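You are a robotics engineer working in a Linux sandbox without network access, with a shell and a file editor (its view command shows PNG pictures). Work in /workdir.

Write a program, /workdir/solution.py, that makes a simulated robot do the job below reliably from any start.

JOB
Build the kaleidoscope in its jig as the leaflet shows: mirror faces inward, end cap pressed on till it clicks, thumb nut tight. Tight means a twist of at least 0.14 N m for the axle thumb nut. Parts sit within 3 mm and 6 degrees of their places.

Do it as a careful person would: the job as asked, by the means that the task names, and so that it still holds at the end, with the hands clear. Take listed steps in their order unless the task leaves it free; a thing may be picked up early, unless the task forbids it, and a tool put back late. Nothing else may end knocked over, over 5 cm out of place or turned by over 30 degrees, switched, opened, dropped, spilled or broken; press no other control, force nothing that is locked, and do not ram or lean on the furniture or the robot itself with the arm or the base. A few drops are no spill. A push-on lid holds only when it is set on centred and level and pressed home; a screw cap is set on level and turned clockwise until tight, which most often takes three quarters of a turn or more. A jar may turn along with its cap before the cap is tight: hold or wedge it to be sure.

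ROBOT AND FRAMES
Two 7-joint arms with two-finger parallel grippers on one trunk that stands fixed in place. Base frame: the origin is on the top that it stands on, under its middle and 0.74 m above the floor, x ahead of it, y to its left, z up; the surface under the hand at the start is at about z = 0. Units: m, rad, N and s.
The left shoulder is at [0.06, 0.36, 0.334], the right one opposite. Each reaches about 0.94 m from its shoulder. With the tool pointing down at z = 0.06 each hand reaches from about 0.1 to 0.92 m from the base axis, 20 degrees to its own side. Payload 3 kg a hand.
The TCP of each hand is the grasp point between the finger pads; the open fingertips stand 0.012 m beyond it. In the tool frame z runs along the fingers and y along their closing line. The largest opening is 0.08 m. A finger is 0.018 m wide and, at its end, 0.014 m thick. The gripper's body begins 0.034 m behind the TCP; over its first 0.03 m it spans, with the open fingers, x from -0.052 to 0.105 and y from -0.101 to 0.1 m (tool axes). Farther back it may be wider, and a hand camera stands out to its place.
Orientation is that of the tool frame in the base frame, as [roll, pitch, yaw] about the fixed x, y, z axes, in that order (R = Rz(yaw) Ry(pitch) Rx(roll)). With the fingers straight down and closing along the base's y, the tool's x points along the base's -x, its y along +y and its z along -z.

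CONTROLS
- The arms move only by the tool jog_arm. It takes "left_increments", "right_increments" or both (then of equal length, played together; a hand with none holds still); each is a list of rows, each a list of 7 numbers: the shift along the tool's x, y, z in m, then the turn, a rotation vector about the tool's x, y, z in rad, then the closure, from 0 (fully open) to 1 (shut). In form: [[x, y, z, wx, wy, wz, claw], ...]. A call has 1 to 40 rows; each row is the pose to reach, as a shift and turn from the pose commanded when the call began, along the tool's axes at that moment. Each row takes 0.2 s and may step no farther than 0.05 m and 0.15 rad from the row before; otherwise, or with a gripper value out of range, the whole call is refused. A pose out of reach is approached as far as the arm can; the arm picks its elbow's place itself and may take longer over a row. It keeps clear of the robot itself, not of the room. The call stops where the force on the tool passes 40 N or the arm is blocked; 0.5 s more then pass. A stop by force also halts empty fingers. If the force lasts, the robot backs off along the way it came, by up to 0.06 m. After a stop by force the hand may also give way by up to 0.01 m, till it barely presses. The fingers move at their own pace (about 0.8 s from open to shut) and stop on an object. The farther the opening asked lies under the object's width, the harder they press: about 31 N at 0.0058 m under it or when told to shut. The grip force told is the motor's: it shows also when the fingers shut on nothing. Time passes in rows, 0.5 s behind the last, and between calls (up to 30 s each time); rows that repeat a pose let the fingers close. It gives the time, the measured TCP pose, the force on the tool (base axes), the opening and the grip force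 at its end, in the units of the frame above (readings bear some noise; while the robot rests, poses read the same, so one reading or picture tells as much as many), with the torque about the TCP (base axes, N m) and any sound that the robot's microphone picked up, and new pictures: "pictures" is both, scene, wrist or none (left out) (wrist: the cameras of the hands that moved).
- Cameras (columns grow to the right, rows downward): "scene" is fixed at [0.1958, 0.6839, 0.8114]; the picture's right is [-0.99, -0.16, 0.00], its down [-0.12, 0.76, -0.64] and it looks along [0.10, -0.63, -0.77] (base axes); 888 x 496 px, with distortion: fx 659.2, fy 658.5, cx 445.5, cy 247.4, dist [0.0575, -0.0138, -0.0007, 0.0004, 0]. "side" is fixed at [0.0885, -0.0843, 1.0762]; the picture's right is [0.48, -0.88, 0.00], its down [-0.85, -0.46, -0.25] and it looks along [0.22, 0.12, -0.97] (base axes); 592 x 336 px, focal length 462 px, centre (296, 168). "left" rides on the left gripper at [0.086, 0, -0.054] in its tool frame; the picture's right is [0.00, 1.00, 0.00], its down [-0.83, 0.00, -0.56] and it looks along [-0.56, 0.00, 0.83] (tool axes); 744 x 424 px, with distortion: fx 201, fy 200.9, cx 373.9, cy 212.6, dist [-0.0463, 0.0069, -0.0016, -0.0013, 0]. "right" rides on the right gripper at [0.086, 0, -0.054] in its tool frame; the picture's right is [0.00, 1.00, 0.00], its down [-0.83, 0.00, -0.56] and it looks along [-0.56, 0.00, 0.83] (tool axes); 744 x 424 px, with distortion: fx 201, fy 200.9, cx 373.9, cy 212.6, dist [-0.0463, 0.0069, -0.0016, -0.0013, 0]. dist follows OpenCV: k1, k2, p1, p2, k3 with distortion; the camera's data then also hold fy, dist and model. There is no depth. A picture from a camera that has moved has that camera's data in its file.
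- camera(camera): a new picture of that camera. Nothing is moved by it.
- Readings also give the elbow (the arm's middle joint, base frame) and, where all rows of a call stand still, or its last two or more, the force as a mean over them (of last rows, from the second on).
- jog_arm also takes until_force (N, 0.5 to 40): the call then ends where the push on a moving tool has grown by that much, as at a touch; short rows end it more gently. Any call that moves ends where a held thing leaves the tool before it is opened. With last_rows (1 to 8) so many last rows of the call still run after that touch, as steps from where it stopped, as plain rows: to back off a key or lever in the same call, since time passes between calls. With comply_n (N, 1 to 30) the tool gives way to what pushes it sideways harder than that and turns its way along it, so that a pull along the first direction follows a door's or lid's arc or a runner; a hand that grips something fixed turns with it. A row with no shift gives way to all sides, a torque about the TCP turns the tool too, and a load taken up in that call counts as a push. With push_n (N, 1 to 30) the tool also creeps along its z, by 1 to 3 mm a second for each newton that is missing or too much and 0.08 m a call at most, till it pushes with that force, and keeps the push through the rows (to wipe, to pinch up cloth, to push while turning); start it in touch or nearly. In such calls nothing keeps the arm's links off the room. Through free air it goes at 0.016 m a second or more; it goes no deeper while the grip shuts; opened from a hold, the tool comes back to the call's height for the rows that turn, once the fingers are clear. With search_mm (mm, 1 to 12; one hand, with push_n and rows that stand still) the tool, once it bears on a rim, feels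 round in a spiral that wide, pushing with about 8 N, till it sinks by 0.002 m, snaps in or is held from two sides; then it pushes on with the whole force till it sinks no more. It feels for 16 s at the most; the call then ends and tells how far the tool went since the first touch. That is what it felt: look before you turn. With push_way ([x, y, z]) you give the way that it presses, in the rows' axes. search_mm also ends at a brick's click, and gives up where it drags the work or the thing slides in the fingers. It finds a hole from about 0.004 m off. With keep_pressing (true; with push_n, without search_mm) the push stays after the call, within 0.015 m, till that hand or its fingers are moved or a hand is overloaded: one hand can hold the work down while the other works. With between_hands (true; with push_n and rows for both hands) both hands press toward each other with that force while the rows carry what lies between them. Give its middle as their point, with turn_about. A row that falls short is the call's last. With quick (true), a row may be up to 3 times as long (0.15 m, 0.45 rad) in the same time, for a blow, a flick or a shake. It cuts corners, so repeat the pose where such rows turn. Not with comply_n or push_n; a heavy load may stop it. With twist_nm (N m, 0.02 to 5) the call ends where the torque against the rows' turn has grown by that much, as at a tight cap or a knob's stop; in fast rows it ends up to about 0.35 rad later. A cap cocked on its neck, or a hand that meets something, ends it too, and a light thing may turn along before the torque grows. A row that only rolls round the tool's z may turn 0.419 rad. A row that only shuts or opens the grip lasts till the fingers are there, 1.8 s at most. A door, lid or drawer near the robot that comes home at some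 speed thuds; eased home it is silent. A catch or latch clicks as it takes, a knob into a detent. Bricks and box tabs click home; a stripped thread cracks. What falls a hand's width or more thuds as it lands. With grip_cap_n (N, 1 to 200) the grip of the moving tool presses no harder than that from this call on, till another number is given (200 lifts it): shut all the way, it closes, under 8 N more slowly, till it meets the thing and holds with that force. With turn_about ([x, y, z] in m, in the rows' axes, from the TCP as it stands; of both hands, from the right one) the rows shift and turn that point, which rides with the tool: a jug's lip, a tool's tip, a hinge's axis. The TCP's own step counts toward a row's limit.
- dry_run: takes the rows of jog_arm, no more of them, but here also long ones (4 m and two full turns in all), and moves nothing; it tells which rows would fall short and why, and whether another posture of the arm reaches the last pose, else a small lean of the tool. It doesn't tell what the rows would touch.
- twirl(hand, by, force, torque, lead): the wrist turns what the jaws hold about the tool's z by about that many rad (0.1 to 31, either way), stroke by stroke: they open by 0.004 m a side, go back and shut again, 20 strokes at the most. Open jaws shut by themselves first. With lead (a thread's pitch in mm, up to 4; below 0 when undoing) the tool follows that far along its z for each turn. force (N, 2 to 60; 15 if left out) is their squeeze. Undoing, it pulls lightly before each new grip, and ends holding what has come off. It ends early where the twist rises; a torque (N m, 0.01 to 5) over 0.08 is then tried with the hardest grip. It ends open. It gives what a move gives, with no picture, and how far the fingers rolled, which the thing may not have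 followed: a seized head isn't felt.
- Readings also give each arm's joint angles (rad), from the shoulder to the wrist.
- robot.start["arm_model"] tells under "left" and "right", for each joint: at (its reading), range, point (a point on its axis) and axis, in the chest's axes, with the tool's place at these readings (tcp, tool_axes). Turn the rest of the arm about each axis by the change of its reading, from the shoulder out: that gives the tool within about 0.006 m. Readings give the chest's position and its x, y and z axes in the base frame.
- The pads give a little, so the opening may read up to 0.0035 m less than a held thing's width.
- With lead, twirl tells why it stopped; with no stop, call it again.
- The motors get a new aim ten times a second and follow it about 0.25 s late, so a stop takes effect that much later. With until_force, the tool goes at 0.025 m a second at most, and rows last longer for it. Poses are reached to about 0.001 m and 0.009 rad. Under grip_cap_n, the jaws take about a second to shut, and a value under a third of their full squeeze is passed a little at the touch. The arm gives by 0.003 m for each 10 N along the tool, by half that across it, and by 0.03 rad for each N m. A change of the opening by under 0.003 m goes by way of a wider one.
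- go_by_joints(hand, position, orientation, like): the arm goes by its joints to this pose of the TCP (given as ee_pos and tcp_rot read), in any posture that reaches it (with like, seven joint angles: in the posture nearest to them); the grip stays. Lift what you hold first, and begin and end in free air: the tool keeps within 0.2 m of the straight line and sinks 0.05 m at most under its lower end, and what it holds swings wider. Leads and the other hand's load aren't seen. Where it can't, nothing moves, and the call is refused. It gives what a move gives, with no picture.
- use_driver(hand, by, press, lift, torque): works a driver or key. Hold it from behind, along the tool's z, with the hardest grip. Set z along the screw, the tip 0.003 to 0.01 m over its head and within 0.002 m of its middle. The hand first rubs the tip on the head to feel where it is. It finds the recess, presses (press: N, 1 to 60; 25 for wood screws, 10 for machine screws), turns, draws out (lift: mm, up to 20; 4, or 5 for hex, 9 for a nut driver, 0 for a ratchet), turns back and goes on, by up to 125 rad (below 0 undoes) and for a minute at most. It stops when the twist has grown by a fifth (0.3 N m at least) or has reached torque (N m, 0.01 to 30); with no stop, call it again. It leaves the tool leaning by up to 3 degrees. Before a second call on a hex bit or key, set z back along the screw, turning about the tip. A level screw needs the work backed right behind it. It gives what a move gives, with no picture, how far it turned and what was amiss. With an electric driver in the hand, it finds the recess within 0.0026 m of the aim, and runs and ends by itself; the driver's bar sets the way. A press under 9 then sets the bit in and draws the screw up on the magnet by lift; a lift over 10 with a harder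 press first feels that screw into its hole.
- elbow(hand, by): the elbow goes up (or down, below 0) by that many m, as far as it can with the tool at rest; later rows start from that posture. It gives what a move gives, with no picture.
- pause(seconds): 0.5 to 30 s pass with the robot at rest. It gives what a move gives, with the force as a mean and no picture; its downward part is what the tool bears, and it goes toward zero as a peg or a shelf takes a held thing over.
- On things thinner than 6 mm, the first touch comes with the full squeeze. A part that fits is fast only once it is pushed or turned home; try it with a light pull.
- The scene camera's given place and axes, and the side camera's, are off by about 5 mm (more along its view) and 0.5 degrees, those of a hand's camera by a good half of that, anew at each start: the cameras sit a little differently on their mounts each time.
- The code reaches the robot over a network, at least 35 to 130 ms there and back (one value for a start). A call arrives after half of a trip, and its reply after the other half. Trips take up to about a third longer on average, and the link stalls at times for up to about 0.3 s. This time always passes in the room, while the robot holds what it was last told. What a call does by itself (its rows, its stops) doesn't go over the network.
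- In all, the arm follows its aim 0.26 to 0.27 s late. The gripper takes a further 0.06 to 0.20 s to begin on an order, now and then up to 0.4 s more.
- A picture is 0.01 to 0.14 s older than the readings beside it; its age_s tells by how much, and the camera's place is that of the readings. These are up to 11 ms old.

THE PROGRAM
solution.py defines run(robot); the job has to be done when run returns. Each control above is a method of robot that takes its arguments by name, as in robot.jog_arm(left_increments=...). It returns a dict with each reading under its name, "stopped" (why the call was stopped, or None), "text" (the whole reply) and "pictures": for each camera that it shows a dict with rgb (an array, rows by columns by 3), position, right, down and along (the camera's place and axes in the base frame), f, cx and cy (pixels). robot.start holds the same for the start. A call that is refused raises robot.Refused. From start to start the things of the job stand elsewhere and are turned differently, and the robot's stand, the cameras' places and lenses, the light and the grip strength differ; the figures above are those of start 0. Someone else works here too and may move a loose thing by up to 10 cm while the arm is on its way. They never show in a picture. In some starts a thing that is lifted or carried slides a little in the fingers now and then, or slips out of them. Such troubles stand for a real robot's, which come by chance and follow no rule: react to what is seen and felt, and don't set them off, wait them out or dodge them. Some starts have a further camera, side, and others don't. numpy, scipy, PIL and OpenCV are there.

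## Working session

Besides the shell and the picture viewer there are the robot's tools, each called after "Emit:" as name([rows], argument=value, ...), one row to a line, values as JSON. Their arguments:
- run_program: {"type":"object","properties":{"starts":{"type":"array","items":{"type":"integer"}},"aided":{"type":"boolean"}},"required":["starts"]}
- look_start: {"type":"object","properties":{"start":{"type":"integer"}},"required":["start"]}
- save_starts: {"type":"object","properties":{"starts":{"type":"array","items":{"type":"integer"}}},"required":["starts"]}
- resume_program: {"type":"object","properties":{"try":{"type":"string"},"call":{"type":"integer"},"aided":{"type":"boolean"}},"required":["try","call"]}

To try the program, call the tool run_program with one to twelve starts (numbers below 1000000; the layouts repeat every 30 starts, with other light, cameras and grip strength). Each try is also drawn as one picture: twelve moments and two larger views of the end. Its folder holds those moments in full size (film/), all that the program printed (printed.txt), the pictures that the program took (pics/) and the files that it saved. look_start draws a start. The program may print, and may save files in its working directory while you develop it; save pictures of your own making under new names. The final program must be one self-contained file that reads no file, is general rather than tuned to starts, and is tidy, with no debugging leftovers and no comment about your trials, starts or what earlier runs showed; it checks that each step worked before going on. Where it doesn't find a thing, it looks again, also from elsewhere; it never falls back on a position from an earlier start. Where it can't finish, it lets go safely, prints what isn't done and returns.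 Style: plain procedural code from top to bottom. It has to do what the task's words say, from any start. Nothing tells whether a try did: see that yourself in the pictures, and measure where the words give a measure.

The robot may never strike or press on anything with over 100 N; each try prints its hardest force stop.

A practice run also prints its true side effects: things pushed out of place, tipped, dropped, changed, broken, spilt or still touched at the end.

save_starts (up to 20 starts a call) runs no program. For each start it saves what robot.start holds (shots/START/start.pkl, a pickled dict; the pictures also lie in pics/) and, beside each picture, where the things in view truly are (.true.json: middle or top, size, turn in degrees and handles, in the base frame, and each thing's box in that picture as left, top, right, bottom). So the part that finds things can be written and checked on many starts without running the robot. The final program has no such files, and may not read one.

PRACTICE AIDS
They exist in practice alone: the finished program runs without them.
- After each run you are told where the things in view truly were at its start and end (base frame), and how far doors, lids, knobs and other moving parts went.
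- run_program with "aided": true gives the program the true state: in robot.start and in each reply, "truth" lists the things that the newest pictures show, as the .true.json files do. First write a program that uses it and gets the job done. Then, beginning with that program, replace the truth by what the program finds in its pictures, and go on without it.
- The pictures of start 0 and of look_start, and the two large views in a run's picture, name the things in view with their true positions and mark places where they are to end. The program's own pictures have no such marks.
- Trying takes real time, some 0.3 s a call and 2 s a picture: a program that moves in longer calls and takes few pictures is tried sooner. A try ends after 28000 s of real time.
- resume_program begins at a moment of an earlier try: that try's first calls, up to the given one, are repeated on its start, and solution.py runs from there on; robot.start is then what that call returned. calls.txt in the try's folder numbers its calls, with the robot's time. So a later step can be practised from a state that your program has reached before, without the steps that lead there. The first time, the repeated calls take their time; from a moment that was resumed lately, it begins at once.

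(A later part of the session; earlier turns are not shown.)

```bash
cd /workdir && cat src/f_find.py src/g_look.py
```

```text
# ---------------------------------------------------------------- finding things

CELL = 0.0025


def from_above(view, xs, ys, lift):
    """A grid of points a little over the table or the board, and the colour that the view shows at each."""
    points = np.stack(np.broadcast_arrays(xs[:, None], ys, 0.0), -1)
    points[..., 2] = floor_at(points, 0) + lift
    pixels = project(view, points.reshape(-1, 3)).reshape(len(xs), len(ys), 2)
    return points, sample(view.image, pixels) * S.arm.balance


def find_board(view):
    """Lays the board's outline over the wood that a view shows. Tells whether it fits."""
    xs, ys = np.arange(0.05, 0.65, 0.005), np.arange(-0.7, 0.7, 0.005)
    points, colours = from_above(view, xs, ys, 0)
    red, green, blue = np.moveaxis(colours, -1, 0) + 1
    wooden = (red > 0.97 * green) & (red < 1.4 * green) & (red > 1.15 * blue)
    votes = in_sight(view, points.reshape(-1, 3)).reshape(wooden.shape) * np.where(wooden, 1.0, -1.0)
    size = (2 * BOARD_HALF / 0.005).astype(int)
    inner, outer = [cv2.boxFilter(votes, -1, (int(size[1] + more), int(size[0] + more)), normalize=False, borderType=cv2.BORDER_CONSTANT)
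                    for more in (0, 16)]
    row, column = np.unravel_index(np.argmax(2 * inner - outer), votes.shape)
    S.board.frame = pose((xs[row], ys[column], 0))
    fit([view], [S.board], [(10, 10, 0, 0, 0, 1)])
    mount = S.arm.mount
    share, count = fit([view], [S.board], [(2, 2, 0, 0, 0, 0.3)], (2, 2, 2, 0.2, 0.2, 0.2))
    S.arm.mount = mount
    return share > 0.6 and count > 150


def colours_at(view, points, own=None):
    """The balanced colours at those of the points that are in sight."""
    return (sample(view.image, project(view, points)[None])[0] * S.arm.balance)[in_sight(view, points, own)]


def balance_colours(views):
    points = apply(S.board.frame, [(x, y, BOARD_TOP + 0.001) for x in np.arange(-0.14, 0.15, 0.02) for y in np.arange(-0.34, 0.35, 0.02)])
    wood = np.median(np.concatenate([colours_at(view, points) for view in views]), axis=0)
    S.arm.balance = S.arm.balance * WOOD / wood * wood.mean()


def round_scores(part, colours):
    """How well a part's colour and size fit at each cell of a map, and how far it stands out there."""
    vivid = np.ptp(colours, axis=-1) * (-0.5 if part.tint is DARK else 0.7)
    tint = ((colours @ part.tint + vivid) / (colours.mean(-1) + 25)).astype(np.float32)
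    inside, nearby = [cv2.GaussianBlur(tint, (0, 0), share * part.radius / CELL) for share in (0.45, 0.3)]
    steps = np.round(ring(1.5 * part.radius + 0.005, 12) / CELL).astype(int)
    contrast = inside - np.sort([np.roll(nearby, step, (0, 1)) for step in steps], axis=0)[-4]
    return contrast + inside, contrast, np.zeros(contrast.shape)


def strip_scores(colours):
    """The same for a lying mirror, which is bluer than the wood on both its sides, with its best heading at each cell."""
    tint = np.clip(colours @ GREY / (colours.mean(-1) + 25), 0, 0.3).astype(np.float32)
    cells = np.stack(np.mgrid[-32:33, -32:33], -1) * CELL
    headings, contrasts = np.arange(0, 180, 10), []
    for heading in headings:
        along, across = np.moveaxis(cells @ rot('z', heading)[:2, :2], -1, 0)
        zones = [(np.abs(along) < 0.061) & (np.abs(across - middle) < half) for middle, half in ((0, 0.015), (0.025, 0.006), (-0.025, 0.006))]
        zones.append((np.abs(np.abs(along) - 0.071) < 0.006) & (np.abs(across) < 0.015))
        inside, left, right, ends = [cv2.filter2D(tint, -1, zone / zone.sum()) for zone in zones]
        contrasts.append(inside - 0.7 * np.maximum(left, right) - 0.3 * ends)
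    return np.max(contrasts, 0), np.max(contrasts, 0), headings[np.argmax(contrasts, 0)]


def blobs(name, view):
    """Places in a view that have about a thing's colour and size, each as a score and a pose."""
    middle = S.board.frame[:3, 3]
    points, colours = from_above(view, middle[0] + np.arange(-0.32, 0.42, CELL), middle[1] + np.arange(-0.6, 0.6, CELL), 0.007)
    score, contrast, heading = round_scores(PARTS[name], colours) if name in PARTS else strip_scores(colours)
    peaks = (contrast > 0.08) & (contrast >= cv2.dilate(contrast, np.ones((7, 7))))
    points, score, heading = points[peaks], score[peaks], heading[peaks]
    eye = eye_of(view)
    ways = unit(points - eye)
    nearest = eye + np.maximum(ways @ (S.body[:, :3] - eye).T, 0)[..., None] * ways[:, None]
    off_robot = (np.linalg.norm(nearest - S.body[:, :3], axis=-1) > 0.75 * S.body[:, 3]).all(1)
    keep = off_robot & (room_gap(points) > 0) & (ways[:, 2] < -0.4) & in_sight(view, points)
    return [(score[i], pose(points[i], rot('z', heading[i]))) for i in np.flatnonzero(keep)]


def resting_poses(name, place, tilt):
    """The ways that a part may lie round a place with that tilt."""
    beyond = (np.abs((inverse(S.board.frame) @ place)[:2, 3]) - BOARD_HALF).max()
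    overhang = tilt == PROPPED and beyond > -PARTS[name].radius
    floors = [floor for floor, possible in ((BOARD_TOP, beyond < 0.008), (0, beyond > PARTS[name].radius - 0.012 or overhang)) if possible]
    upright = tilt % 180 == 0
    headings = [0] if upright else range(0, 180 if name == 'spacer' else 360, 60 if tilt == PROPPED else 45)
    twists = (0, 40, 80) if name == 'cap' and (upright or tilt == PROPPED) else [0]
    doubt = (1, 1, 0.7, 2, 2, 3 * (name == 'cap')) if tilt == PROPPED else (1, 1, 0, 0, 0, 3 * (name == 'cap' or not upright))
    turns = [rot('z', heading) @ rot('y', tilt) @ rot('z', twist) for heading, twist in product(headings, twists)]
    return [thing(name, laid(thing(name, pose(turn=turn)), (*place[:2, 3], floor)), doubt) for turn, floor in product(turns, floors)]


def fallen_mirrors(place, propped):
    """The ways that a mirror may lie along a place's x axis, flat or propped up."""
    ground = np.r_[place[:2, 3], floor_at(place[:3, 3], 0)]
    props = [(0, 0.024), (0, 0.008), (10, 0), (-10, 0), (20, 0), (-20, 0)] if propped else [(0, 0)]
    return [thing('fallen mirror', laid(thing('mirror', pose(turn=place[:3, :3] @ rot('y', slope - 90))), ground + height * UP),
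                  (1.3, 1.3, 1.2 * propped, 1.2 * propped, 1.2 * propped, 1)) for slope, height in props]


def shows_back(mirror, views):
    """Whether the side of a mirror that the views show is its dark green back."""
    colours = [colours_at(view, apply(mirror.frame, MIRROR_FACE * (np.sign(apply(inverse(mirror.frame), eye_of(view))[0]), 1, 1)), mirror)
               for view in views]
    red, green, blue = np.concatenate(colours).T
    return np.sum((green > 1.07 * red) & (green > 0.95 * blue)) > 0.6 * len(red)


def match(item, views, size):
    """Fits a lying thing that may be so many mm off. Gives how well it fits, from 0 to 1; the usual way of lying counts for more."""
    share, count = fit(views, [item], [size * item.doubt])
    unusual = item.doubt[2] > 0 if item.kind == 'fallen mirror' else tilt_of(item.frame) > 2
    return share * count / (count + 2) - 0.05 * unusual


def implausible(item):
    """Whether a thing would lie right in another one, or a mirror be propped up on nothing."""
    if item.kind == 'fallen mirror':
        skin = apply(item.frame, skin_of(item))
        return depth_of(skin) > 0.004 or (item.doubt[2] > 0 and (skin[:, 2] - floor_at(skin, 0)).max() < 0.006)
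    return item.kind in PARTS and any(np.linalg.norm(middle_of(item) - middle_of(other)) < 0.8 * max(radius_of(name), radius_of(item.kind))
                                      for name, other in S.things.items() if name in PARTS)


def best_pose(name, places, views, size):
    """How well a thing fits at the best of the places, and the thing as it lies there. The likeliest place comes first."""
    tilts, ranks = PARTS[name].tilts if name in PARTS else (0, PROPPED), range(len(places))
    best = (0, None)
    for rank, tilt in [*product(ranks[:1], tilts), *product(ranks[1:], tilts[:1]), *product(ranks[1:3], tilts[1:])]:
        if best[0] < (0.8 if rank and tilt else 0.88):
            items = resting_poses(name, places[rank], tilt) if name in PARTS else fallen_mirrors(places[rank], tilt > 0)
            handicap = 0.04 * (rank > 0)
            best = max([best] + [(match(item, views, size) - handicap - 0.25 * implausible(item), item) for item in items], key=lambda found: found[0])
    return best


def turn_to_marker(wheel, views, nearly=False):
    """Turns a wheel's frame so that its one yellow or blue pane lies at 120 degrees; if it nearly does, by the spokes alone."""
    spots = np.concatenate([np.c_[ring(radius, 120), np.full(120, 0.004)] for radius in (0.02, 0.025, 0.03)])
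    turns = np.exp(1j * np.arctan2(spots[:, 1], spots[:, 0]))
    marker = spokes = 0
    for view in views:
        points = apply(wheel.frame, spots)
        red, green, blue = (sample(view.image, project(view, points)[None])[0] * S.arm.balance).T + 5
        weight = in_sight(view, points, wheel) / np.linalg.norm(eye_of(view) - wheel.frame[:3, 3]) ** 2
        odd = (green - blue > 0.65 * (red - blue)) & (blue < 0.6 * red) if wheel.kind == 'red wheel' else blue > 1.35 * np.maximum(red, green)
        pale = np.minimum.reduce([red, green, blue]) / np.maximum.reduce([red, green, blue])
        marker, spokes = marker + (weight * odd) @ turns, spokes - (weight * (pale - pale.mean())) @ turns ** 6
    angle = np.radians(120) if nearly else np.angle(marker)
    angle += np.angle(spokes * np.exp(-6j * angle)) / 6
    wheel.frame = wheel.frame @ pose(turn=rot('z', np.degrees(angle) - 120))


def orient(item, views):
    """Settles what an outline does not tell: how a wheel is turned, and which side of a fallen mirror is up."""
    if 'wheel' in item.kind:
        turn_to_marker(item, views)
    elif item.kind == 'fallen mirror' and shows_back(item, views) != (item.frame[2, 0] > 0):
        item.frame = item.frame @ pose(turn=rot('z', 180))


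def in_holder(name):
    place = np.multiply(HOLDERS[MIRRORS.index(name)], MM)
    return thing('mirror', S.board.frame @ pose((*place, 0.1382)), (1, 1, 0.1, 0.3, 0.5, 0.7))


def find(name, views):
    """Looks for a loose thing all over the views. Tells whether it was found."""
    S.things.pop(name, None)
    if name in MIRRORS and any(match(in_holder(name), [view], 1) > 0.75 and shows_back(in_holder(name), [view]) for view in views):
        S.things[name] = in_holder(name)
        return True
    places = []
    for _, place in sorted([blob for view in views for blob in blobs(name, view)], key=lambda blob: -blob[0]):
        apart = all(np.linalg.norm((place - other)[:3, 3]) > min(radius_of(name), 0.04) for other in places)
        if len(places) < 8 and apart and not implausible(thing(name if name in PARTS else 'mirror', place)):
            places.append(place)
    quality, item = best_pose(name, places, views, 4)
    S.dbg2 = quality, len(places)
    if quality < 0.68:
        return False
    S.things[name] = item
    orient(item, views)
    return True


# ---------------------------------------------------------------- looking round

# Places for the right camera in the board's frame, each with the hand's yaws to choose from and its lean. The left one mirrors them.
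LOOKOUTS = (((0, -0.22, 0.34), (60, 90, 30, 0), 34), ((0.003, 0.003, 0.31), (90, 60, 120), 34),
            ((0.06, -0.16, 0.36), (180, 160, 140), 20), ((0.02, 0.15, 0.37), (200, 180, 160), 30), ((0.086, 0, 0.32), (180, 160), 0),
            ((-0.12, -0.1, 0.3), (30, 0, 60), 34), ((0.1, -0.3, 0.3), (0, 30, 60), 34), ((-0.08, 0.2, 0.33), (60, 30, 90), 34),
            ((0.13, 0.1, 0.33), (120, 90, 60), 34), ((-0.08, -0.32, 0.28), (0, -30, 30), 45))


def look_from(eye, yaws, lean):
    """A list with the view from a place, empty if the arm cannot get there."""
    turns = [rot('z', S.arm.sense * yaw) @ rot('y', lean) @ DOWN for yaw in yaws]
    tools = np.array([pose(eye - turn @ CAMERA, turn) for turn in turns])
    try:
        go_to_best(tools, tools, np.where(hand_gap(tools, S.width) > 0.012, 0.3 * np.arange(len(tools)), np.inf), 2.0)
    except NoWay:
        return []
    return [shoot()]


def look_from_lookout(eye, yaws, lean):
    return look_from(apply(S.board.frame, np.multiply(eye, (1, S.arm.sense, 1))), yaws, lean)


def stands_in_holder(name):
    return name in MIRRORS and tilt_of(S.things[name].frame) < 30


def lay_out_board():
    """Puts the jig, the barrel and the mirrors where the board holds them."""
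    S.things.update({name: in_holder(name) for name in MIRRORS}, jig=thing('jig', S.board.frame), barrel=thing('barrel', S.board.frame))


def tour(slack):
    """Sets the camera's colours and mount right by the board and the barrel, which may be off by slack. Returns the views."""
    views = [view for lookout in LOOKOUTS[:5] for view in look_from_lookout(*lookout)]
    if len(views) < 3:
        raise Setback('the camera cannot be brought round the board')
    balance_colours(views)
    if slack:
        fit(views, [S.board], [(8, 8, 0, 0, 0, 0.5)])
    fit(views, [S.board], [np.multiply(slack, (1.5, 1.5, 0, 0, 0, 0.2))], (2.5, 2.5, 4, 0.3, 0.3, 0.3))
    if slack:
        lay_out_board()
    fixtures = [S.board, S.things['jig'], S.things['barrel']]
    if fit(views, fixtures, [np.multiply(slack, (1, 1, 0, 0, 0, 0.2))] * 3, (1, 1, 1, 0.1, 0.1, 0.1))[0] < 0.7:
        raise Setback('the board and the barrel do not look as they should')
    S.arm.calibrated = True
    return views


def survey(_):
    """Finds the board and the parts with the right hand's camera."""
    use_hand('right')
    for eye in ((0.35, -0.05, 0.47), (0.33, -0.17, 0.52), (0.33, 0.08, 0.52)):
        views = look_from(np.array(eye), (0, 30), 34)
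        if views and find_board(views[0]):
            break
    else:
        raise Setback('the board is not to be seen')
    lay_out_board()
    views += tour(1)
    for name in PARTS:
        find(name, views)


def take_over(hand):
    """Goes on with that hand, whose camera is first set right if it has not been used yet."""
    use_hand(hand)
    if not S.arm.calibrated:
        review(tour(0))


def locate(name, lookouts=LOOKOUTS):
    """Looks for a loose part from one place after another. Tells whether it was found."""
    views = []
    for lookout in lookouts:
        views = views[-2:] + look_from_lookout(*lookout)
        review(views, name)
        if name in S.things and (name in PARTS or len(views) > 1):
            break
    return name in S.things


def study(name):
    """Finds a lying thing anew from several places close round it."""
    eyes = middle_of(S.things[name]) + np.c_[ring(0.08, 4, 45), np.full(4, 0.2)]
    find(name, [view for eye in eyes for view in look_from(eye, range(0, 360, 45), 34)])


def review(views, wanted=None):
    """Checks the loose parts against fresh views, and looks in them for those that are not where they were.

    Only the wanted part is given up for lost where it is neither seen in its place nor found elsewhere.
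    """
    for name in [wanted] * (wanted in MIRRORS) + list(PARTS):
        if name in S.seated or name == S.held_name:
            continue
        item = S.things.get(name)
        if item:
            frame = item.frame
            share, count = fit(views, [item], [1.5 * item.doubt])
            item.frame = frame
            if share > 0.55 or count < 12:
                continue
        if not find(name, views) and item and name != wanted:
            S.things[name] = item


def shoot_aside(place):
    """A list with a view of a place from one side, after which the hand comes back. It is empty if there is no room for that."""
    here = S.aim
    for turn in (40, -40, 20, -20):
        way = np.array([pose(place, rot('z', share * turn)) @ pose(-place) @ here for share in (0.3, 0.6, 1)])
        q, gap, room = trace(S.q[None], way[-1])
        if hand_gap(way, S.width).min() > 0.008 and gap[0] > 0.012 and room[0] > 0.07:
            try:
                by_joints(way[-1], q[0])
            except S.robot.Refused:
                continue
            view = shoot()
            settle(here)
            return [view]
    return []


def look_closely(name, first):
    """Makes sure of a lying thing's place from just above it. At first it is seen from two sides, which tells how it lies."""
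    views, item = [shoot()], S.things[name]
    before = middle_of(item)
    quality = match(item, views, 2)
    if stands_in_holder(name):
        if quality < 0.5 or not shows_back(item, views):
            del S.things[name]
            raise Setback('no dark mirror back is to be seen in the holder')
        return
    if first:
        views += shoot_aside(before)
        quality = match(item, views, 1)
        del S.things[name]
        other_quality, other = best_pose(name, [pose(middle_of(item), rot('z', heading_of(item.frame)))], views, 2)
        S.things[name] = other if other_quality > max(quality + 0.04, 0.6) else item
        orient(S.things[name], views)
    if first or quality < 0.55:
        review(views, name)
    if S.things.get(name) is item and quality < 0.55:
        del S.things[name]
    if S.things.get(name) is not item or np.linalg.norm(middle_of(item) - before) > 0.006:
        raise Setback(f'the {name} does not lie as it did')


def look_at_load():
    """Measures how the held thing sits in the fingers: about as before, or else slid. Tells whether it was seen."""
    view, item = shoot(), S.held
    before, tool_axes, found = item.frame, np.abs(S.grip[:3, :3]), []
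    angular = np.array([1, 1, S.held_name in ('cap', *MIRRORS)])
    near = np.r_[1, 1, 0.4 * angular[2], (0.4, 1.5, 0.7) @ tool_axes * angular * angular[2]]
    far = np.r_[(3, 1, 3) @ tool_axes, (2, 5, 4) @ tool_axes * angular]
    for spread, handicap in ((near, 0), (0.6 * far, 0.04), (1.4 * far, 0.05)):
        item.frame = before
        found.append((fit([view], [item], [spread])[0] - handicap, item.frame))
        if found[-1][0] > 0.96:
            break
    share, item.frame = max(found, key=lambda found: found[0])
    if share < 0.5:
        item.frame = before
        return False
    if 'wheel' in item.kind:
        turn_to_marker(item, [view], nearly=True)
    S.grip = inverse(S.tool) @ item.frame
    return True
```

```bash
cd /workdir && cat src/h_hand.py
```

```text
# ---------------------------------------------------------------- picking up and putting down

WALLS = dict(zip(MIRRORS, (0, -120, -240)))
# The heights of the parts' feet in their seats; the nut's is where its thread begins to bite.
SEAT_HEIGHTS = {'cap': 0.122, 'red wheel': 0.151, 'spacer': 0.165, 'green wheel': 0.175, 'nut': 0.1945}
NUT_HOME = 0.1895
# The middle of the right hand's yaws that the wrist reaches comfortably over the barrel.
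EASY_YAW = 65
# A grip of this cost or more only serves to set a part down somewhere better.
DETOUR = 2.0
LEANS = (0, 10, 20, 30, 38, 45, 55, -10, -20, -25)


def seats_of(name):
    """The frames that a thing may have in its seat, in the barrel's frame."""
    if name in MIRRORS:
        return pose(turn=rot('z', WALLS[name])) @ pose((0.0113, 0, 0.137)) @ np.array([np.eye(4), OTHER_END])
    place = SEAT_HEIGHTS[name] * UP + (name != 'cap') * AXLE
    return np.array([pose(place, rot('z', yaw)) for yaw in range(0, 360, {'cap': 120, 'spacer': 20, 'nut': 20}.get(name, 360))])


def seat_costs(name, grips):
    """How awkward each grip is at each of the thing's seats; infinite where it will not do. One that is already had gets some slack."""
    costs, slack = [], S.held_name == name
    for seat in seats_of(name):
        tools = S.things['barrel'].frame @ seat @ grips
        yaws = (S.arm.sense * np.degrees(np.arctan2(-tools[:, 0, 1], tools[:, 1, 1])) + 115) % 360 - 115
        lean = 180 - tilt_of(tools) - 3 * slack
        if name in MIRRORS:
            costs.append(np.where((lean < 60) & (tools[:, 2, 3] > 0.105), np.maximum(lean - 45, 0) / 10, np.inf))
            continue
        good = (np.abs(yaws - EASY_YAW) < 140 + 10 * slack) & (lean < (28 if name == 'cap' else 9))
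        if name == 'cap':
            good[good] = hand_gap(tools[good], 0.036, (name, *MIRRORS), load=False) > (0 if slack else 0.003)
        costs.append(np.where(good, np.maximum(lean, 0) / 60 + np.abs(yaws - EASY_YAW) / 500, np.inf))
    return np.array(costs)


def grip(height, yaw, lean):
    """The tool's pose round an upright part, with the fingertips' lowest corner at that height."""
    sine = np.sin(np.radians(lean))
    return pose(turn=rot('z', yaw)) @ pose((-0.007 * sine, 0, height + 0.009 * abs(sine)), rot('y', lean) @ DOWN) @ pose((0, 0, -0.012))


def part_grips(item):
    """Grips in a lying part's frame, and the width that each spans."""
    part, tilt = PARTS[item.kind], tilt_of(item.frame)
    if tilt < 30 or (item.kind == 'cap' and tilt < 150):
        leans = LEANS if tilt < 30 else (50, 60, 75, 90, -70, -90)
        grips = np.array([grip(part.grip_at, yaw, lean) for lean, yaw in product(leans, range(0, 360, 10))])
        return grips, np.full(len(grips), part.width)
    # A toppled part is taken wherever it is widest, and an upturned cap between a corner and the side across from it.
    middle, skin = middle_of(item), apply(item.frame, skin_of(item))
    height = max(middle[2] - 0.0055, skin[:, 2].min() + 0.0015)
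    heading, yaws = (yaw_of(item.frame), range(30, 360, 60)) if item.kind == 'cap' else (heading_of(item.frame), range(0, 360, 10))
    works = pose((*middle[:2], height), rot('z', heading)) @ [grip(0, yaw, lean) for lean, yaw in product(LEANS, yaws)]
    across = (skin - middle) @ works[:, :3, 1].T
    return inverse(item.frame) @ shifted(works, works[:, :3, 1] * (across.min(0) + across.max(0))[:, None] / 2), np.ptp(across, axis=0)


def mirror_grips(item):
    """Grips across a lying mirror's width, in its frame: aslant at an end, so that it can be hung straight down, or else nearer its middle."""
    side, grips = np.sign(item.frame[2, 0]), []
    for end, inset, lean in product((np.eye(4), OTHER_END), (0.015, 0.025, 0.04, 0.06), (45, 38, 25, 10, 0, -15)):
        underside = end @ pose((-0.001 * side, 0, -inset), rot('z', 90 + 90 * side) @ rot('y', -90))
        place = (item.frame @ underside)[:3, 3]
        grips.append(underside @ grip(max(floor_at(place, 0.01) + 0.001 - place[2], -0.004), 0, lean))
    return np.array(grips), np.full(len(grips), 0.032)


def clearance(name, works, widths, openings):
    """How far the hand stays from all else as it comes down open to each pose, and as it closes there."""
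    gaps, sizes = np.full(len(works), np.inf), np.ceil(np.array([openings] * 4 + [widths]) / 0.002) * 0.002
    for lift, size in zip((0, 0.02, 0.04, 0.06, 0), sizes):
        for opening in np.unique(size):
            left = (gaps > 0.003) & (size == opening)
            gaps[left] = np.minimum(gaps[left], hand_gap(shifted(works[left], lift * UP), opening, (name,)))
    return gaps


def unrest(name, turns):
    """By how many degrees a thing that is turned so differs from how it should lie: upright, or a mirror flat."""
    if name in MIRRORS:
        return np.degrees(np.arccos(np.minimum(np.abs(turns[..., 2, 0]), 1)))
    return np.minimum(tilt_of(turns), 180 - tilt_of(turns) if name == 'spacer' else 180)


def grips_for(name):
    """The tool's possible poses in a thing's frame, their costs and the openings for them."""
    item = S.things[name]
    if stands_in_holder(name):
        leans = (30, 25) if WALLS[name] == 0 else (-20, -15)
        return np.array([pose((0, 0, 0.001), rot('z', 180) @ rot('y', lean) @ DOWN) for lean in leans]), np.array([0, 0.5]), [0.044] * 2
    grips, widths = mirror_grips(item) if name in MIRRORS else part_grips(item)
    openings = np.minimum(widths + 0.012, 0.08)
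    gaps = clearance(name, item.frame @ grips, widths, openings)
    if radius_of(name) < 0.02 and (gaps > 0.003).sum() < 6:
        # In a tight spot the hand comes down wide open and off centre, and one finger sweeps the part out as they close.
        grips = np.concatenate([grips @ pose((0, offset, 0)) for offset in (0, 0.021, -0.021)])
        widths, openings = np.tile(widths, 3), np.r_[openings, openings + 0.042, openings + 0.042]
        gaps = clearance(name, item.frame @ grips, widths, openings)
    rest = np.min([unrest(name, rot('y', lean) @ DOWN @ inverse(grips)[:, :3, :3]) for lean in range(-30, 46, 5)], axis=0)
    detour = DETOUR + (180 - tilt_of(item.frame @ grips)) / 30 + rest / 10
    costs = np.minimum(seat_costs(name, grips).min(0), detour) + 20 * (openings - widths - 0.012) + 100 * np.maximum(0.0075 - gaps, 0)
    return grips, np.where(gaps > 0.003, costs, np.inf), openings


def touches_for(name):
    """The same for the poses in which a fingertip rests on top of a lying thing: both tips shut, or one of the open hand."""
    item = S.things[name]
    skin = apply(item.frame, skin_of(item))
    spots = [skin[skin[:, 2] > skin[:, 2].max() - 0.002].mean(0)]
    if name in MIRRORS:
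        spots = apply(item.frame, np.outer((0.15, 0.5, 0.85), MIRROR_FOOT)) + 0.002 * UP
    # Shut fingers that lean far would hide the thing from the camera.
    choices = [choice for choice in product((0, 0.047, -0.047), spots, LEANS, range(0, 360, 15)) if choice[0] or choice[2] < 35]
    works = np.array([pose(spot) @ grip(0, yaw, lean) @ pose((0, offset, 0)) for offset, spot, lean, yaw in choices])
    openings = np.array([0.08 * (offset != 0) for offset, *_ in choices])
    gaps = clearance(name, works, openings, openings)
    costs = DETOUR + 5 * openings + (180 - tilt_of(works)) / 100 + 100 * np.maximum(0.0075 - gaps, 0)
    return inverse(item.frame) @ works, np.where(gaps > 0.003, costs, np.inf), openings


def effort(name, plan):
    """What it costs the arm at work to come at a lying thing by that plan and bring it to its seat."""
    grips, costs, _ = plan(name)
    works = S.things[name].frame @ grips
    options = options_for(works, shifted(works, 0.06 * UP), costs, np.inf)
    if not options:
        return np.inf
    cost, index, _ = options[0]
    works = S.things['barrel'].frame @ seats_of(name) @ grips[index]
    there = options_for(works, shifted(works, 0.12 * UP), seat_costs(name, grips[index:index + 1])[:, 0], 3.0)
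    return cost + (there[0][0] if there else DETOUR)


def best_hand(name, plan):
    """The hand that deals with a lying thing most easily, and what that costs."""
    hand, q = S.arm.hand, S.q
    costs = {hand: effort(name, plan) + S.failures[name, hand]}
    if costs[hand] > 1.5:
        other = OTHER[hand]
        switch_arm(other)
        S.q = PARKED
        costs[other] = effort(name, plan) + S.failures[name, other] + 0.5
        switch_arm(hand)
        S.q = q
    return min(costs.items(), key=lambda pair: pair[1])


def reach_for(name, plan, hover):
    """Brings the hand down to just over the best pose of a plan, looking at the thing on the way. Returns the opening."""
    item = S.things[name]
    grips, costs, openings = plan(name)
    set_opening(openings[np.argmin(costs)])
    planned, works = item.frame, item.frame @ grips
    index = go_to_best(works, shifted(works, 0.06 * UP), costs)
    if abs(openings[index] - S.width) > 0.002:
        set_opening(openings[index])
    for first, height in ((True, 0.028), (False, hover)):
        look_closely(name, first)
        if np.linalg.norm(rotvec(planned[:3, :3].T @ item.frame[:3, :3])) > 0.2:
            raise Setback(f'the {name} is turned otherwise than it seemed')
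        if jog(shifted(item.frame @ grips[index], height * UP), step=0.005, force=4):
            raise Setback(f'the fingers touched something on the way to the {name}')
    return openings[index]


def way_out(name, ways, lengths):
    """The level shift that takes a lying thing, and the hand on it, farthest from all else without meeting anything."""
    skin = apply(S.things[name].frame, skin_of(S.things[name]))
    balls = obstacles((name,))
    balls = balls[(balls[:, 2] > skin[:, 2].min() + 0.003) & (balls[:, 2] < 0.2)]
    depth, gap, choices = depth_of(skin, name), hand_gap(S.tool[None], S.width, (name,))[0], []
    for way in ways:
        for shift in np.outer(lengths, (*way, 0)):
            goal = shifted(S.tool, shift)
            q, miss = follow(S.q[None], goal, 6)
            if (depth_of(skin + shift, name) > depth + 0.001 or hand_gap(goal[None], S.width, (name,))[0] < min(gap - 0.001, 0.003)
                    or miss[0] > 0.001 or joint_room(q)[0] < 0.05 or arm_gap(q)[0] < 0.005):
                break
            rooms = np.linalg.norm((skin[::5] + shift)[:, None, :2] - balls[:, :2], axis=-1) - balls[:, 3]
            room = np.minimum(rooms[:, balls[:, 3] == 0].min(1), 0.06) + np.minimum(rooms[:, balls[:, 3] > 0].min(1), 0.15)
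            choices.append((room.mean() + min(room_gap(skin + shift).min(), 0.1), shift))
    if not choices:
        raise NoWay(f'the {name} cannot be drawn out')
    return max(choices, key=lambda choice: choice[0])[1]


def draw_out(name):
    """Presses a fingertip on a thing that no grip can get at, and draws it toward the open."""
    hand, cost = best_hand(name, touches_for)
    if np.isinf(cost):
        study(name)
        raise Setback(f'the {name} seems to be out of reach')
    take_over(hand)
    reach_for(name, touches_for, 0.004)
    item = S.things[name]
    # One that rolls goes half as far as the fingertip, which takes a short stroke from just behind its top and leaves it still going.
    rolls = name in ('nut', 'spacer') and 30 < tilt_of(item.frame) < 150
    lengths = [1.3 * radius_of(name)] if rolls else np.arange(0.01, 0.075, 0.01)
    shift = way_out(name, ring(1, 4 if rolls else 24, heading_of(item.frame)), lengths)
    slant = 0.012 * UP + 0.4 * rolls * shift
    if not jog(shifted(S.aim, -slant), step=0.002, force=2):
        raise Setback(f'the fingertip has missed the {name}')
    rows = np.linspace(0, np.r_[shift @ S.aim[:3, :3], 0, 0, 0], int(np.linalg.norm(shift) / 0.006) + 2)
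    play(rows.tolist(), None, push_n=3, push_way=(-S.tool[2, :3]).tolist(), until_force=12)
    S.dbg = LOG('DRAW', shift * 1000)
    item.frame = shifted(item.frame, shift * (0.6 if rolls else 0.9))
    jog(shifted(S.aim, slant), step=0.005)
    rise()


def pick(name):
    """Takes a thing up with the best hand and the best grip that it allows."""
    if name not in S.things and not locate(name):
        if name in MIRRORS:
            S.things[name] = in_holder(name)
        raise Setback(f'the {name} is not to be found')
    for _ in range(8):
        hand, cost = best_hand(name, grips_for)
        if np.isfinite(cost):
            break
        draw_out(name)
    take_over(hand)
    thin = name in MIRRORS and not stands_in_holder(name)
    opening = reach_for(name, grips_for, 0.003 * thin)
    if thin:
        jog(shifted(S.aim, -0.006 * UP), step=0.001, force=2)
    set_opening(0)
    if not 0.008 < S.width < opening - 0.006:
        set_opening(opening)
        raise Setback(f'the fingers did not close on the {name}')
    take_hold(name)
    if jog(shifted(S.aim, 0.06 * UP), step=0.005, force=10):
        raise Setback(f'the {name} caught on something')
    if thin:
        look_at_load()


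def take_hold(name):
    """Notes that the fingers have a thing midway between them. The frame of one with two like ends is turned to suit the hand."""
    S.held, S.held_name = S.things.pop(name), name
    S.grip = inverse(S.tool) @ S.held.frame
    across = apply(S.grip, S.held.solids[1].skin if name == 'cap' and S.width < 0.035 else skin_of(S.held))[:, 1]
    S.grip[1, 3] -= (across.min() + across.max()) / 2
    if (name in MIRRORS or name == 'spacer') and S.grip[2, 2] > 0:
        S.grip = S.grip @ pose(2 * apply(inverse(S.held.frame), middle_of(S.held)), rot('x', 180))
    S.held.frame = S.tool @ S.grip


def lower(height, force=3, step=0.003):
    """Lowers the held thing till its frame is at that height or it touches. Tells whether it touched."""
    return jog(shifted(S.aim, (height - (S.aim @ S.grip)[2, 3]) * UP), step, force)


def feel_down(width):
    """Feels round, pressing straight down, until the held part sinks."""
    stand(3, push_n=4, search_mm=width, push_way=(-S.tool[2, :3]).tolist())


def let_go(frame, opening):
    """Opens the fingers; the thing is then taken to have that frame."""
    S.held.frame = frame
    S.things[S.held_name], S.held, S.held_name = S.held, None, None
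    set_opening(opening)


def free_spots(name):
    """The best few places on the board to set a part down at."""
    spots = apply(S.board.frame, [(x, y, BOARD_TOP) for x in np.arange(-0.1, 0.11, 0.02) for y in np.arange(-0.3, 0.31, 0.02)])
    others = np.concatenate([apply(item.frame, skin_of(item)) for item in S.things.values()])
    room = np.linalg.norm(spots[:, None, :2] - others[:, :2], axis=-1).min(1) - radius_of(name)
    from_axle, from_base = [np.linalg.norm((spots - place)[:, :2], axis=1) for place in (apply(S.things['barrel'].frame, AXLE), S.arm.point[0])]
    cost = 30 * np.maximum(0.055 - room, 0) + 20 * np.maximum(0.17 - from_axle, 0) + 10 * np.maximum(np.abs(from_base - 0.5) - 0.15, 0)
    cost += np.linalg.norm(apply(inverse(S.board.frame), spots)[:, :2] - (0.04, -0.19), axis=1)
    best = []
    for index in np.argsort(cost):
        if len(best) < 3 and room[index] > 0.012 and all(np.linalg.norm(spots[index] - other) > 0.05 for other in best):
            best.append(spots[index])
    return best


def put_down(turn=0):
    """Sets the held thing down in the open, as nearly as the grip allows in the way that it should lie, and looks how it does.

    If it can be, it is turned round by so many degrees.
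    """
    item, name = S.held, S.held_name
    look_at_load()
    leans = np.arange(-45, 52)
    turns = rot('y', leans[:, None]) @ DOWN @ S.grip[:3, :3]
    angles = unrest(name, turns)
    frames, costs = [], []
    for (rank, spot), choice, yaw in product(enumerate(free_spots(name)), range(angles.argmin() % 5, len(leans), 5), range(0, 360, 30)):
        frames.append(laid(thing(item.kind, pose(turn=rot('z', yaw) @ turns[choice])), spot))
        turned = abs(np.degrees(rotvec(frames[-1][:3, :3] @ item.frame[:3, :3].T)[2]))
        costs.append(np.sqrt(angles[choice]) / 1.5 + rank / 2 + abs(turned - turn) / (90 if turn else 900))
    works, opening = np.array(frames) @ inverse(S.grip), min(S.width + 0.014, 0.08)
    costs = np.where(hand_gap(shifted(works, 0.002 * UP), opening, load=False) > 0.003, costs, np.inf)
    index = go_to_best(works, shifted(works, 0.05 * UP), costs)
    near = shifted(works[index:index + 1], 0.006 * UP)
    gap = hand_gap(near, opening)[0]
    review([shoot()])
    if hand_gap(near, opening)[0] < min(gap - 0.001, 0.002):
        raise Setback('something lies where the part was to go')
    lower(frames[index][2, 3] - 0.006, force=2, step=0.003)
    let_go(item.frame, opening)
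    rise(0.05)
    find(name, [shoot()])


def grip_suits(name):
    return S.held_name == name and np.isfinite(seat_costs(name, inverse(S.grip)[None])).any()


def fetch(name):
    """Ends holding a thing by a grip that suits its seat; one that lies badly is first set down somewhere better."""
    for turn in (0, 70, 40, 90):
        if not S.held:
            pick(name)
        if grip_suits(name):
            return
        put_down(turn)
    raise Setback(f'no good grip on the {name} was found')
```

```bash
cd /workdir && cat src/i_job.py
```

```text
# ---------------------------------------------------------------- the steps of the job

def carry_to_seat(name, lift):
    """Takes the held thing to a place so far above its seat. Returns the seat's frame."""
    seats = S.things['barrel'].frame @ seats_of(name)
    works = seats @ inverse(S.grip)
    return seats[go_to_best(works, shifted(works, lift * UP), seat_costs(name, inverse(S.grip)[None])[:, 0])]


def line_up(seat, lift, tip=(0, 0, 0)):
    """Looks at the held thing and sets it so far over the seat; tip is the point of it that must be the most exact."""
    if not look_at_load():
        raise Setback('the held part is not seen where it should be')
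    if not grip_suits(S.held_name):
        raise Setback('the part has turned in the fingers')
    wanted = shifted(seat, lift * UP)
    goal = wanted @ inverse(S.grip)
    if np.linalg.norm(rotvec(goal[:3, :3].T @ S.tool[:3, :3])) > 0.05 or np.linalg.norm((goal - S.tool)[:2, 3]) > 0.003:
        settle(shifted(goal, max((S.held.frame - wanted)[2, 3], 0) * UP))
    if jog(goal, step=0.005, force=3):
        # It has met the work too soon, so it hangs lower in the fingers than it seemed to.
        S.grip = inverse(S.tool) @ shifted(S.held.frame, max((wanted - S.held.frame)[2, 3] - 0.005, -0.01) * UP)
        raise Setback('the part touched something on the way to its seat')
    for share in (0, 0.7, 0.7):
        miss = (apply(wanted, tip) - apply(S.held.frame, tip)) * (1, 1, 0)
        if np.linalg.norm(miss) < 0.0004:
            break
        goal = shifted(goal, share * miss)
        settle(goal)


def seen_in_seat(name):
    """Whether a picture shows a thing that was just let go in its seat."""
    item, frame = S.things[name], S.things[name].frame
    share, count = fit([shoot()], [item], [(2, 2, 0.3, 0, 0, 3) if name in MIRRORS else (0.5, 0.5, 1.5, 0, 0, 0)])
    off, item.frame = np.linalg.norm((item.frame - frame)[:3, 3]), frame
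    return share > 0.4 and count > 8 and off < 0.003


def leave_seated(name, seat, opening):
    """Lets a part go in its seat and checks that it has stayed there."""
    let_go(seat, opening)
    S.seated.append(name)
    rise(0.045)
    if not seen_in_seat(name) and name in PARTS:
        S.seated.remove(name)
        item = S.things['unseen'] = S.things.pop(name)
        found = locate(name, LOOKOUTS[:4])
        del S.things['unseen']
        if found:
            raise Setback(f'the {name} has not stayed in its seat')
        S.things[name] = item
        S.seated.append(name)


def insert_mirror(name):
    """Slides a mirror down its groove, its dark back against the wall. A miss is felt and tells which way to shift."""
    fetch(name)
    seat = carry_to_seat(name, 0.125)
    outward = 0.0
    for sideways in (0, 0, 0, 0.0012, -0.0012, 0):
        line_up(seat @ pose((outward, sideways, 0)), 0.111, MIRROR_FOOT)
        lower(0.226, force=2.5, step=0.002)
        bottom = apply(S.held.frame, MIRROR_FOOT)[2]
        if bottom > 0.115:
            outward = np.clip(outward + (-0.0009 if bottom > 0.1205 else 0.0009), -0.0018, 0.0018)
        elif look_at_load() and apply(inverse(seat) @ S.held.frame, MIRROR_FOOT)[0] > -0.0022:
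            break
        jog(shifted(S.aim, (0.134 - bottom) * UP), step=0.005)
    else:
        raise Setback('the mirror does not find its groove')
    lower(seat[2, 3] - 0.003, force=5, step=0.004)
    # Where the hand itself has come down on the work, the mirror slides the rest of the way.
    if S.held.frame[2, 3] > seat[2, 3] + (0.09 if hand_gap(S.tool[None], S.width, load=False)[0] < 0.004 else 0.02):
        raise Setback('the mirror sticks in its groove')
    jog(shifted(S.aim, 0.0015 * UP))
    leave_seated(name, seat, 0.042)


def press_cap(name):
    """Sets the cap over the mirrors' ends and presses it down till it clicks."""
    fetch(name)
    seat = carry_to_seat(name, 0.09)
    line_up(seat, 0.04)
    line_up(seat, 0.02)
    lower(seat[2, 3] - 0.002, force=3, step=0.002)
    if S.held.frame[2, 3] > seat[2, 3] + 0.009:
        feel_down(3)
    for force in (14, 20, 26):
        lower(seat[2, 3] - 0.008, force=force, step=0.002)
        if S.reply.get('heard') or S.held.frame[2, 3] > seat[2, 3] + 0.009:
            break
    if S.held.frame[2, 3] > seat[2, 3] + 0.002:
        raise Setback('the cap does not go home')
    leave_seated(name, seat, 0.036)


def slide_on_axle(name):
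    """Takes a part down the axle till it rests on what is below it. Returns its seat."""
    fetch(name)
    seat = carry_to_seat(name, AXLE_TIP + 0.025 - SEAT_HEIGHTS[name])
    for _ in range(4):
        line_up(seat, AXLE_TIP + 0.007 - seat[2, 3])
        lower(seat[2, 3] - 0.004, force=2.5)
        early = S.held.frame[2, 3] - AXLE_TIP
        if early > 0.001:
            # It has met the axle's tip too soon, so it hangs lower in the fingers than it seemed to.
            S.grip = inverse(S.tool) @ shifted(S.held.frame, -early * UP)
        elif S.held.frame[2, 3] > seat[2, 3] + 0.003:
            feel_down(2 if name == 'nut' else 4)
            lower(seat[2, 3] - 0.004, force=2.5)
        if S.held.frame[2, 3] < min(seat[2, 3] + 0.008, AXLE_TIP - 0.003) and np.linalg.norm((S.held.frame - seat)[:2, 3]) < 0.0035:
            return seat
        jog(shifted(S.aim, (AXLE_TIP + 0.012 - S.held.frame[2, 3]) * UP), step=0.005)
    raise Setback(f'the {name} does not go down the axle')


def stack(name):
    leave_seated(name, slide_on_axle(name), PARTS[name].width + 0.012)


def clear_round_barrel(_):
    """Moves parts out into the open that no hand could take once the wheels stand out over them."""
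    wheels = {f'{name} to come': thing(name, S.things['barrel'].frame @ seats_of(name)[0]) for name in ('red wheel', 'green wheel')}
    for name in ('spacer', 'green wheel', 'nut'):
        if S.held:
            put_down()
        if name not in S.things and not locate(name):
            raise Setback(f'the {name} is not to be found')
        things = S.things
        if np.linalg.norm((things[name].frame[:3, 3] - apply(things['barrel'].frame, AXLE))[:2]) < 0.14:
            S.things = {**things, **wheels}
            cost = best_hand(name, grips_for)[1]
            S.things = things
            if cost > 3:
                pick(name)
                put_down()


def twist_held():
    """Grips the nut hard and turns it on by small steps. Returns the highest twist that it bore, in N m."""
    set_opening(0)
    twists = [0.0]
    while len(twists) < (8 if max(twists) > 0.06 else 4) and max(twists) < 0.22:
        jog(S.aim @ pose(turn=rot('z', 1.5)), force=15)
        twist = reading('moment')[2]
        stand(2)
        twists.append((twist + reading('moment')[2]) / 2)
    set_opening(0.038)
    return max(twists)


def centre_on_nut():
    yaw = np.degrees(np.arctan2(-S.tool[0, 1], S.tool[1, 1]))
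    goal = pose(apply(S.things['barrel'].frame, AXLE + (NUT_HOME + 0.016) * UP), rot('z', yaw) @ DOWN)
    if np.linalg.norm((goal - S.tool)[:3, 3]) > 0.004 and jog(goal, step=0.004, force=5):
        raise Setback('the fingers touched something beside the nut')
    settle(goal)


def screw_nut(name):
    """Sets the nut on the axle and spins it down till it is tight."""
    if name not in S.seated:
        let_go(slide_on_axle(name), 0.038)
        S.seated.append(name)
    else:
        set_opening(0.038)
        works = np.array([S.things[name].frame @ grip(0, yaw, 0) for yaw in range(0, 360, 30)])
        go_to_best(works, shifted(works, 0.05 * UP), np.zeros(len(works)))
    for _ in range(6):
        centre_on_nut()
        reply = note(S.robot.twirl(hand=S.arm.hand, by=16, force=15, torque=0.2, lead=0.8))
        S.closure = float(1 - S.width / 0.08)
        if S.width < 0.028:
            S.seated.remove(name)
            del S.things[name]
            raise Setback('the nut is not on the axle')
        centre_on_nut()
        if twist_held() > (0.15 if reply['stopped'] else 0.19):
            break
    else:
        raise Setback('the nut does not come tight')
    S.things[name].frame = S.things['barrel'].frame @ pose(AXLE + NUT_HOME * UP)
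    rise(0.045)
    if not seen_in_seat(name):
        print('The nut is tight, but it is not seen all the way down.')


STEPS = [('survey', survey), *[(name, insert_mirror) for name in MIRRORS], ('cap', press_cap), ('room for the wheels', clear_round_barrel),
         ('red wheel', stack), ('spacer', stack), ('green wheel', stack), ('nut', screw_nut)]
STEP_TIME = 600


def get_clear():
    """Lifts the hand out from among the things."""
    stand(3)
    if S.closure == 1 and not S.held:
        set_opening(0.04)
    if hand_gap(S.tool[None], S.width)[0] < 0.012:
        rise(0.02)


def succeeds(name, action, *arguments):
    """Does something that may go wrong. Tells whether it worked."""
    try:
        action(*arguments)
        return True
    except (Setback, S.robot.Refused) as setback:
        print(f'{name}: {setback}')
        S.failures[name, S.arm.hand] += 1.5 if isinstance(setback, NoWay) else 0.2
        return False


def attempt(name, step):
    """Tries a step until it has worked or has taken too long; now and then the part is set down and taken anew. Tells whether it has worked."""
    deadline = S.reply['t'] + STEP_TIME
    for tries in range(1, 21):
        if succeeds(name, step, name) or (name in S.seated and name != 'nut'):
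            return True
        succeeds(name, get_clear) or succeeds(name, get_clear)
        if S.reply['t'] > deadline:
            break
        if S.held and tries % 2 == 0 and not succeeds(name, put_down):
            succeeds(name, get_clear)
    return False


def begin(robot):
    vars(S).clear()
    vars(S).update(robot=robot, arms={hand: read_arm(robot.start, hand) for hand in OTHER}, board=thing('board', pose((0.38, -0.15, 0))),
                   things={}, seated=[], failures=Counter(), held=None, held_name=None, closure=0.0)
    switch_arm('left')
    note(robot.start)


def run(robot):
    begin(robot)
    left = [name for name, _ in STEPS]
    for name, step in STEPS:
        if not attempt(name, step):
            break
        left.remove(name)
    for _ in range(3):
        if S.held and not succeeds('setting down', put_down):
            succeeds('setting down', get_clear)
    succeeds('parking', get_clear)
    succeeds('parking', park)
    print('Not done: ' + ', '.join(left) if left else 'The kaleidoscope is built.')
```

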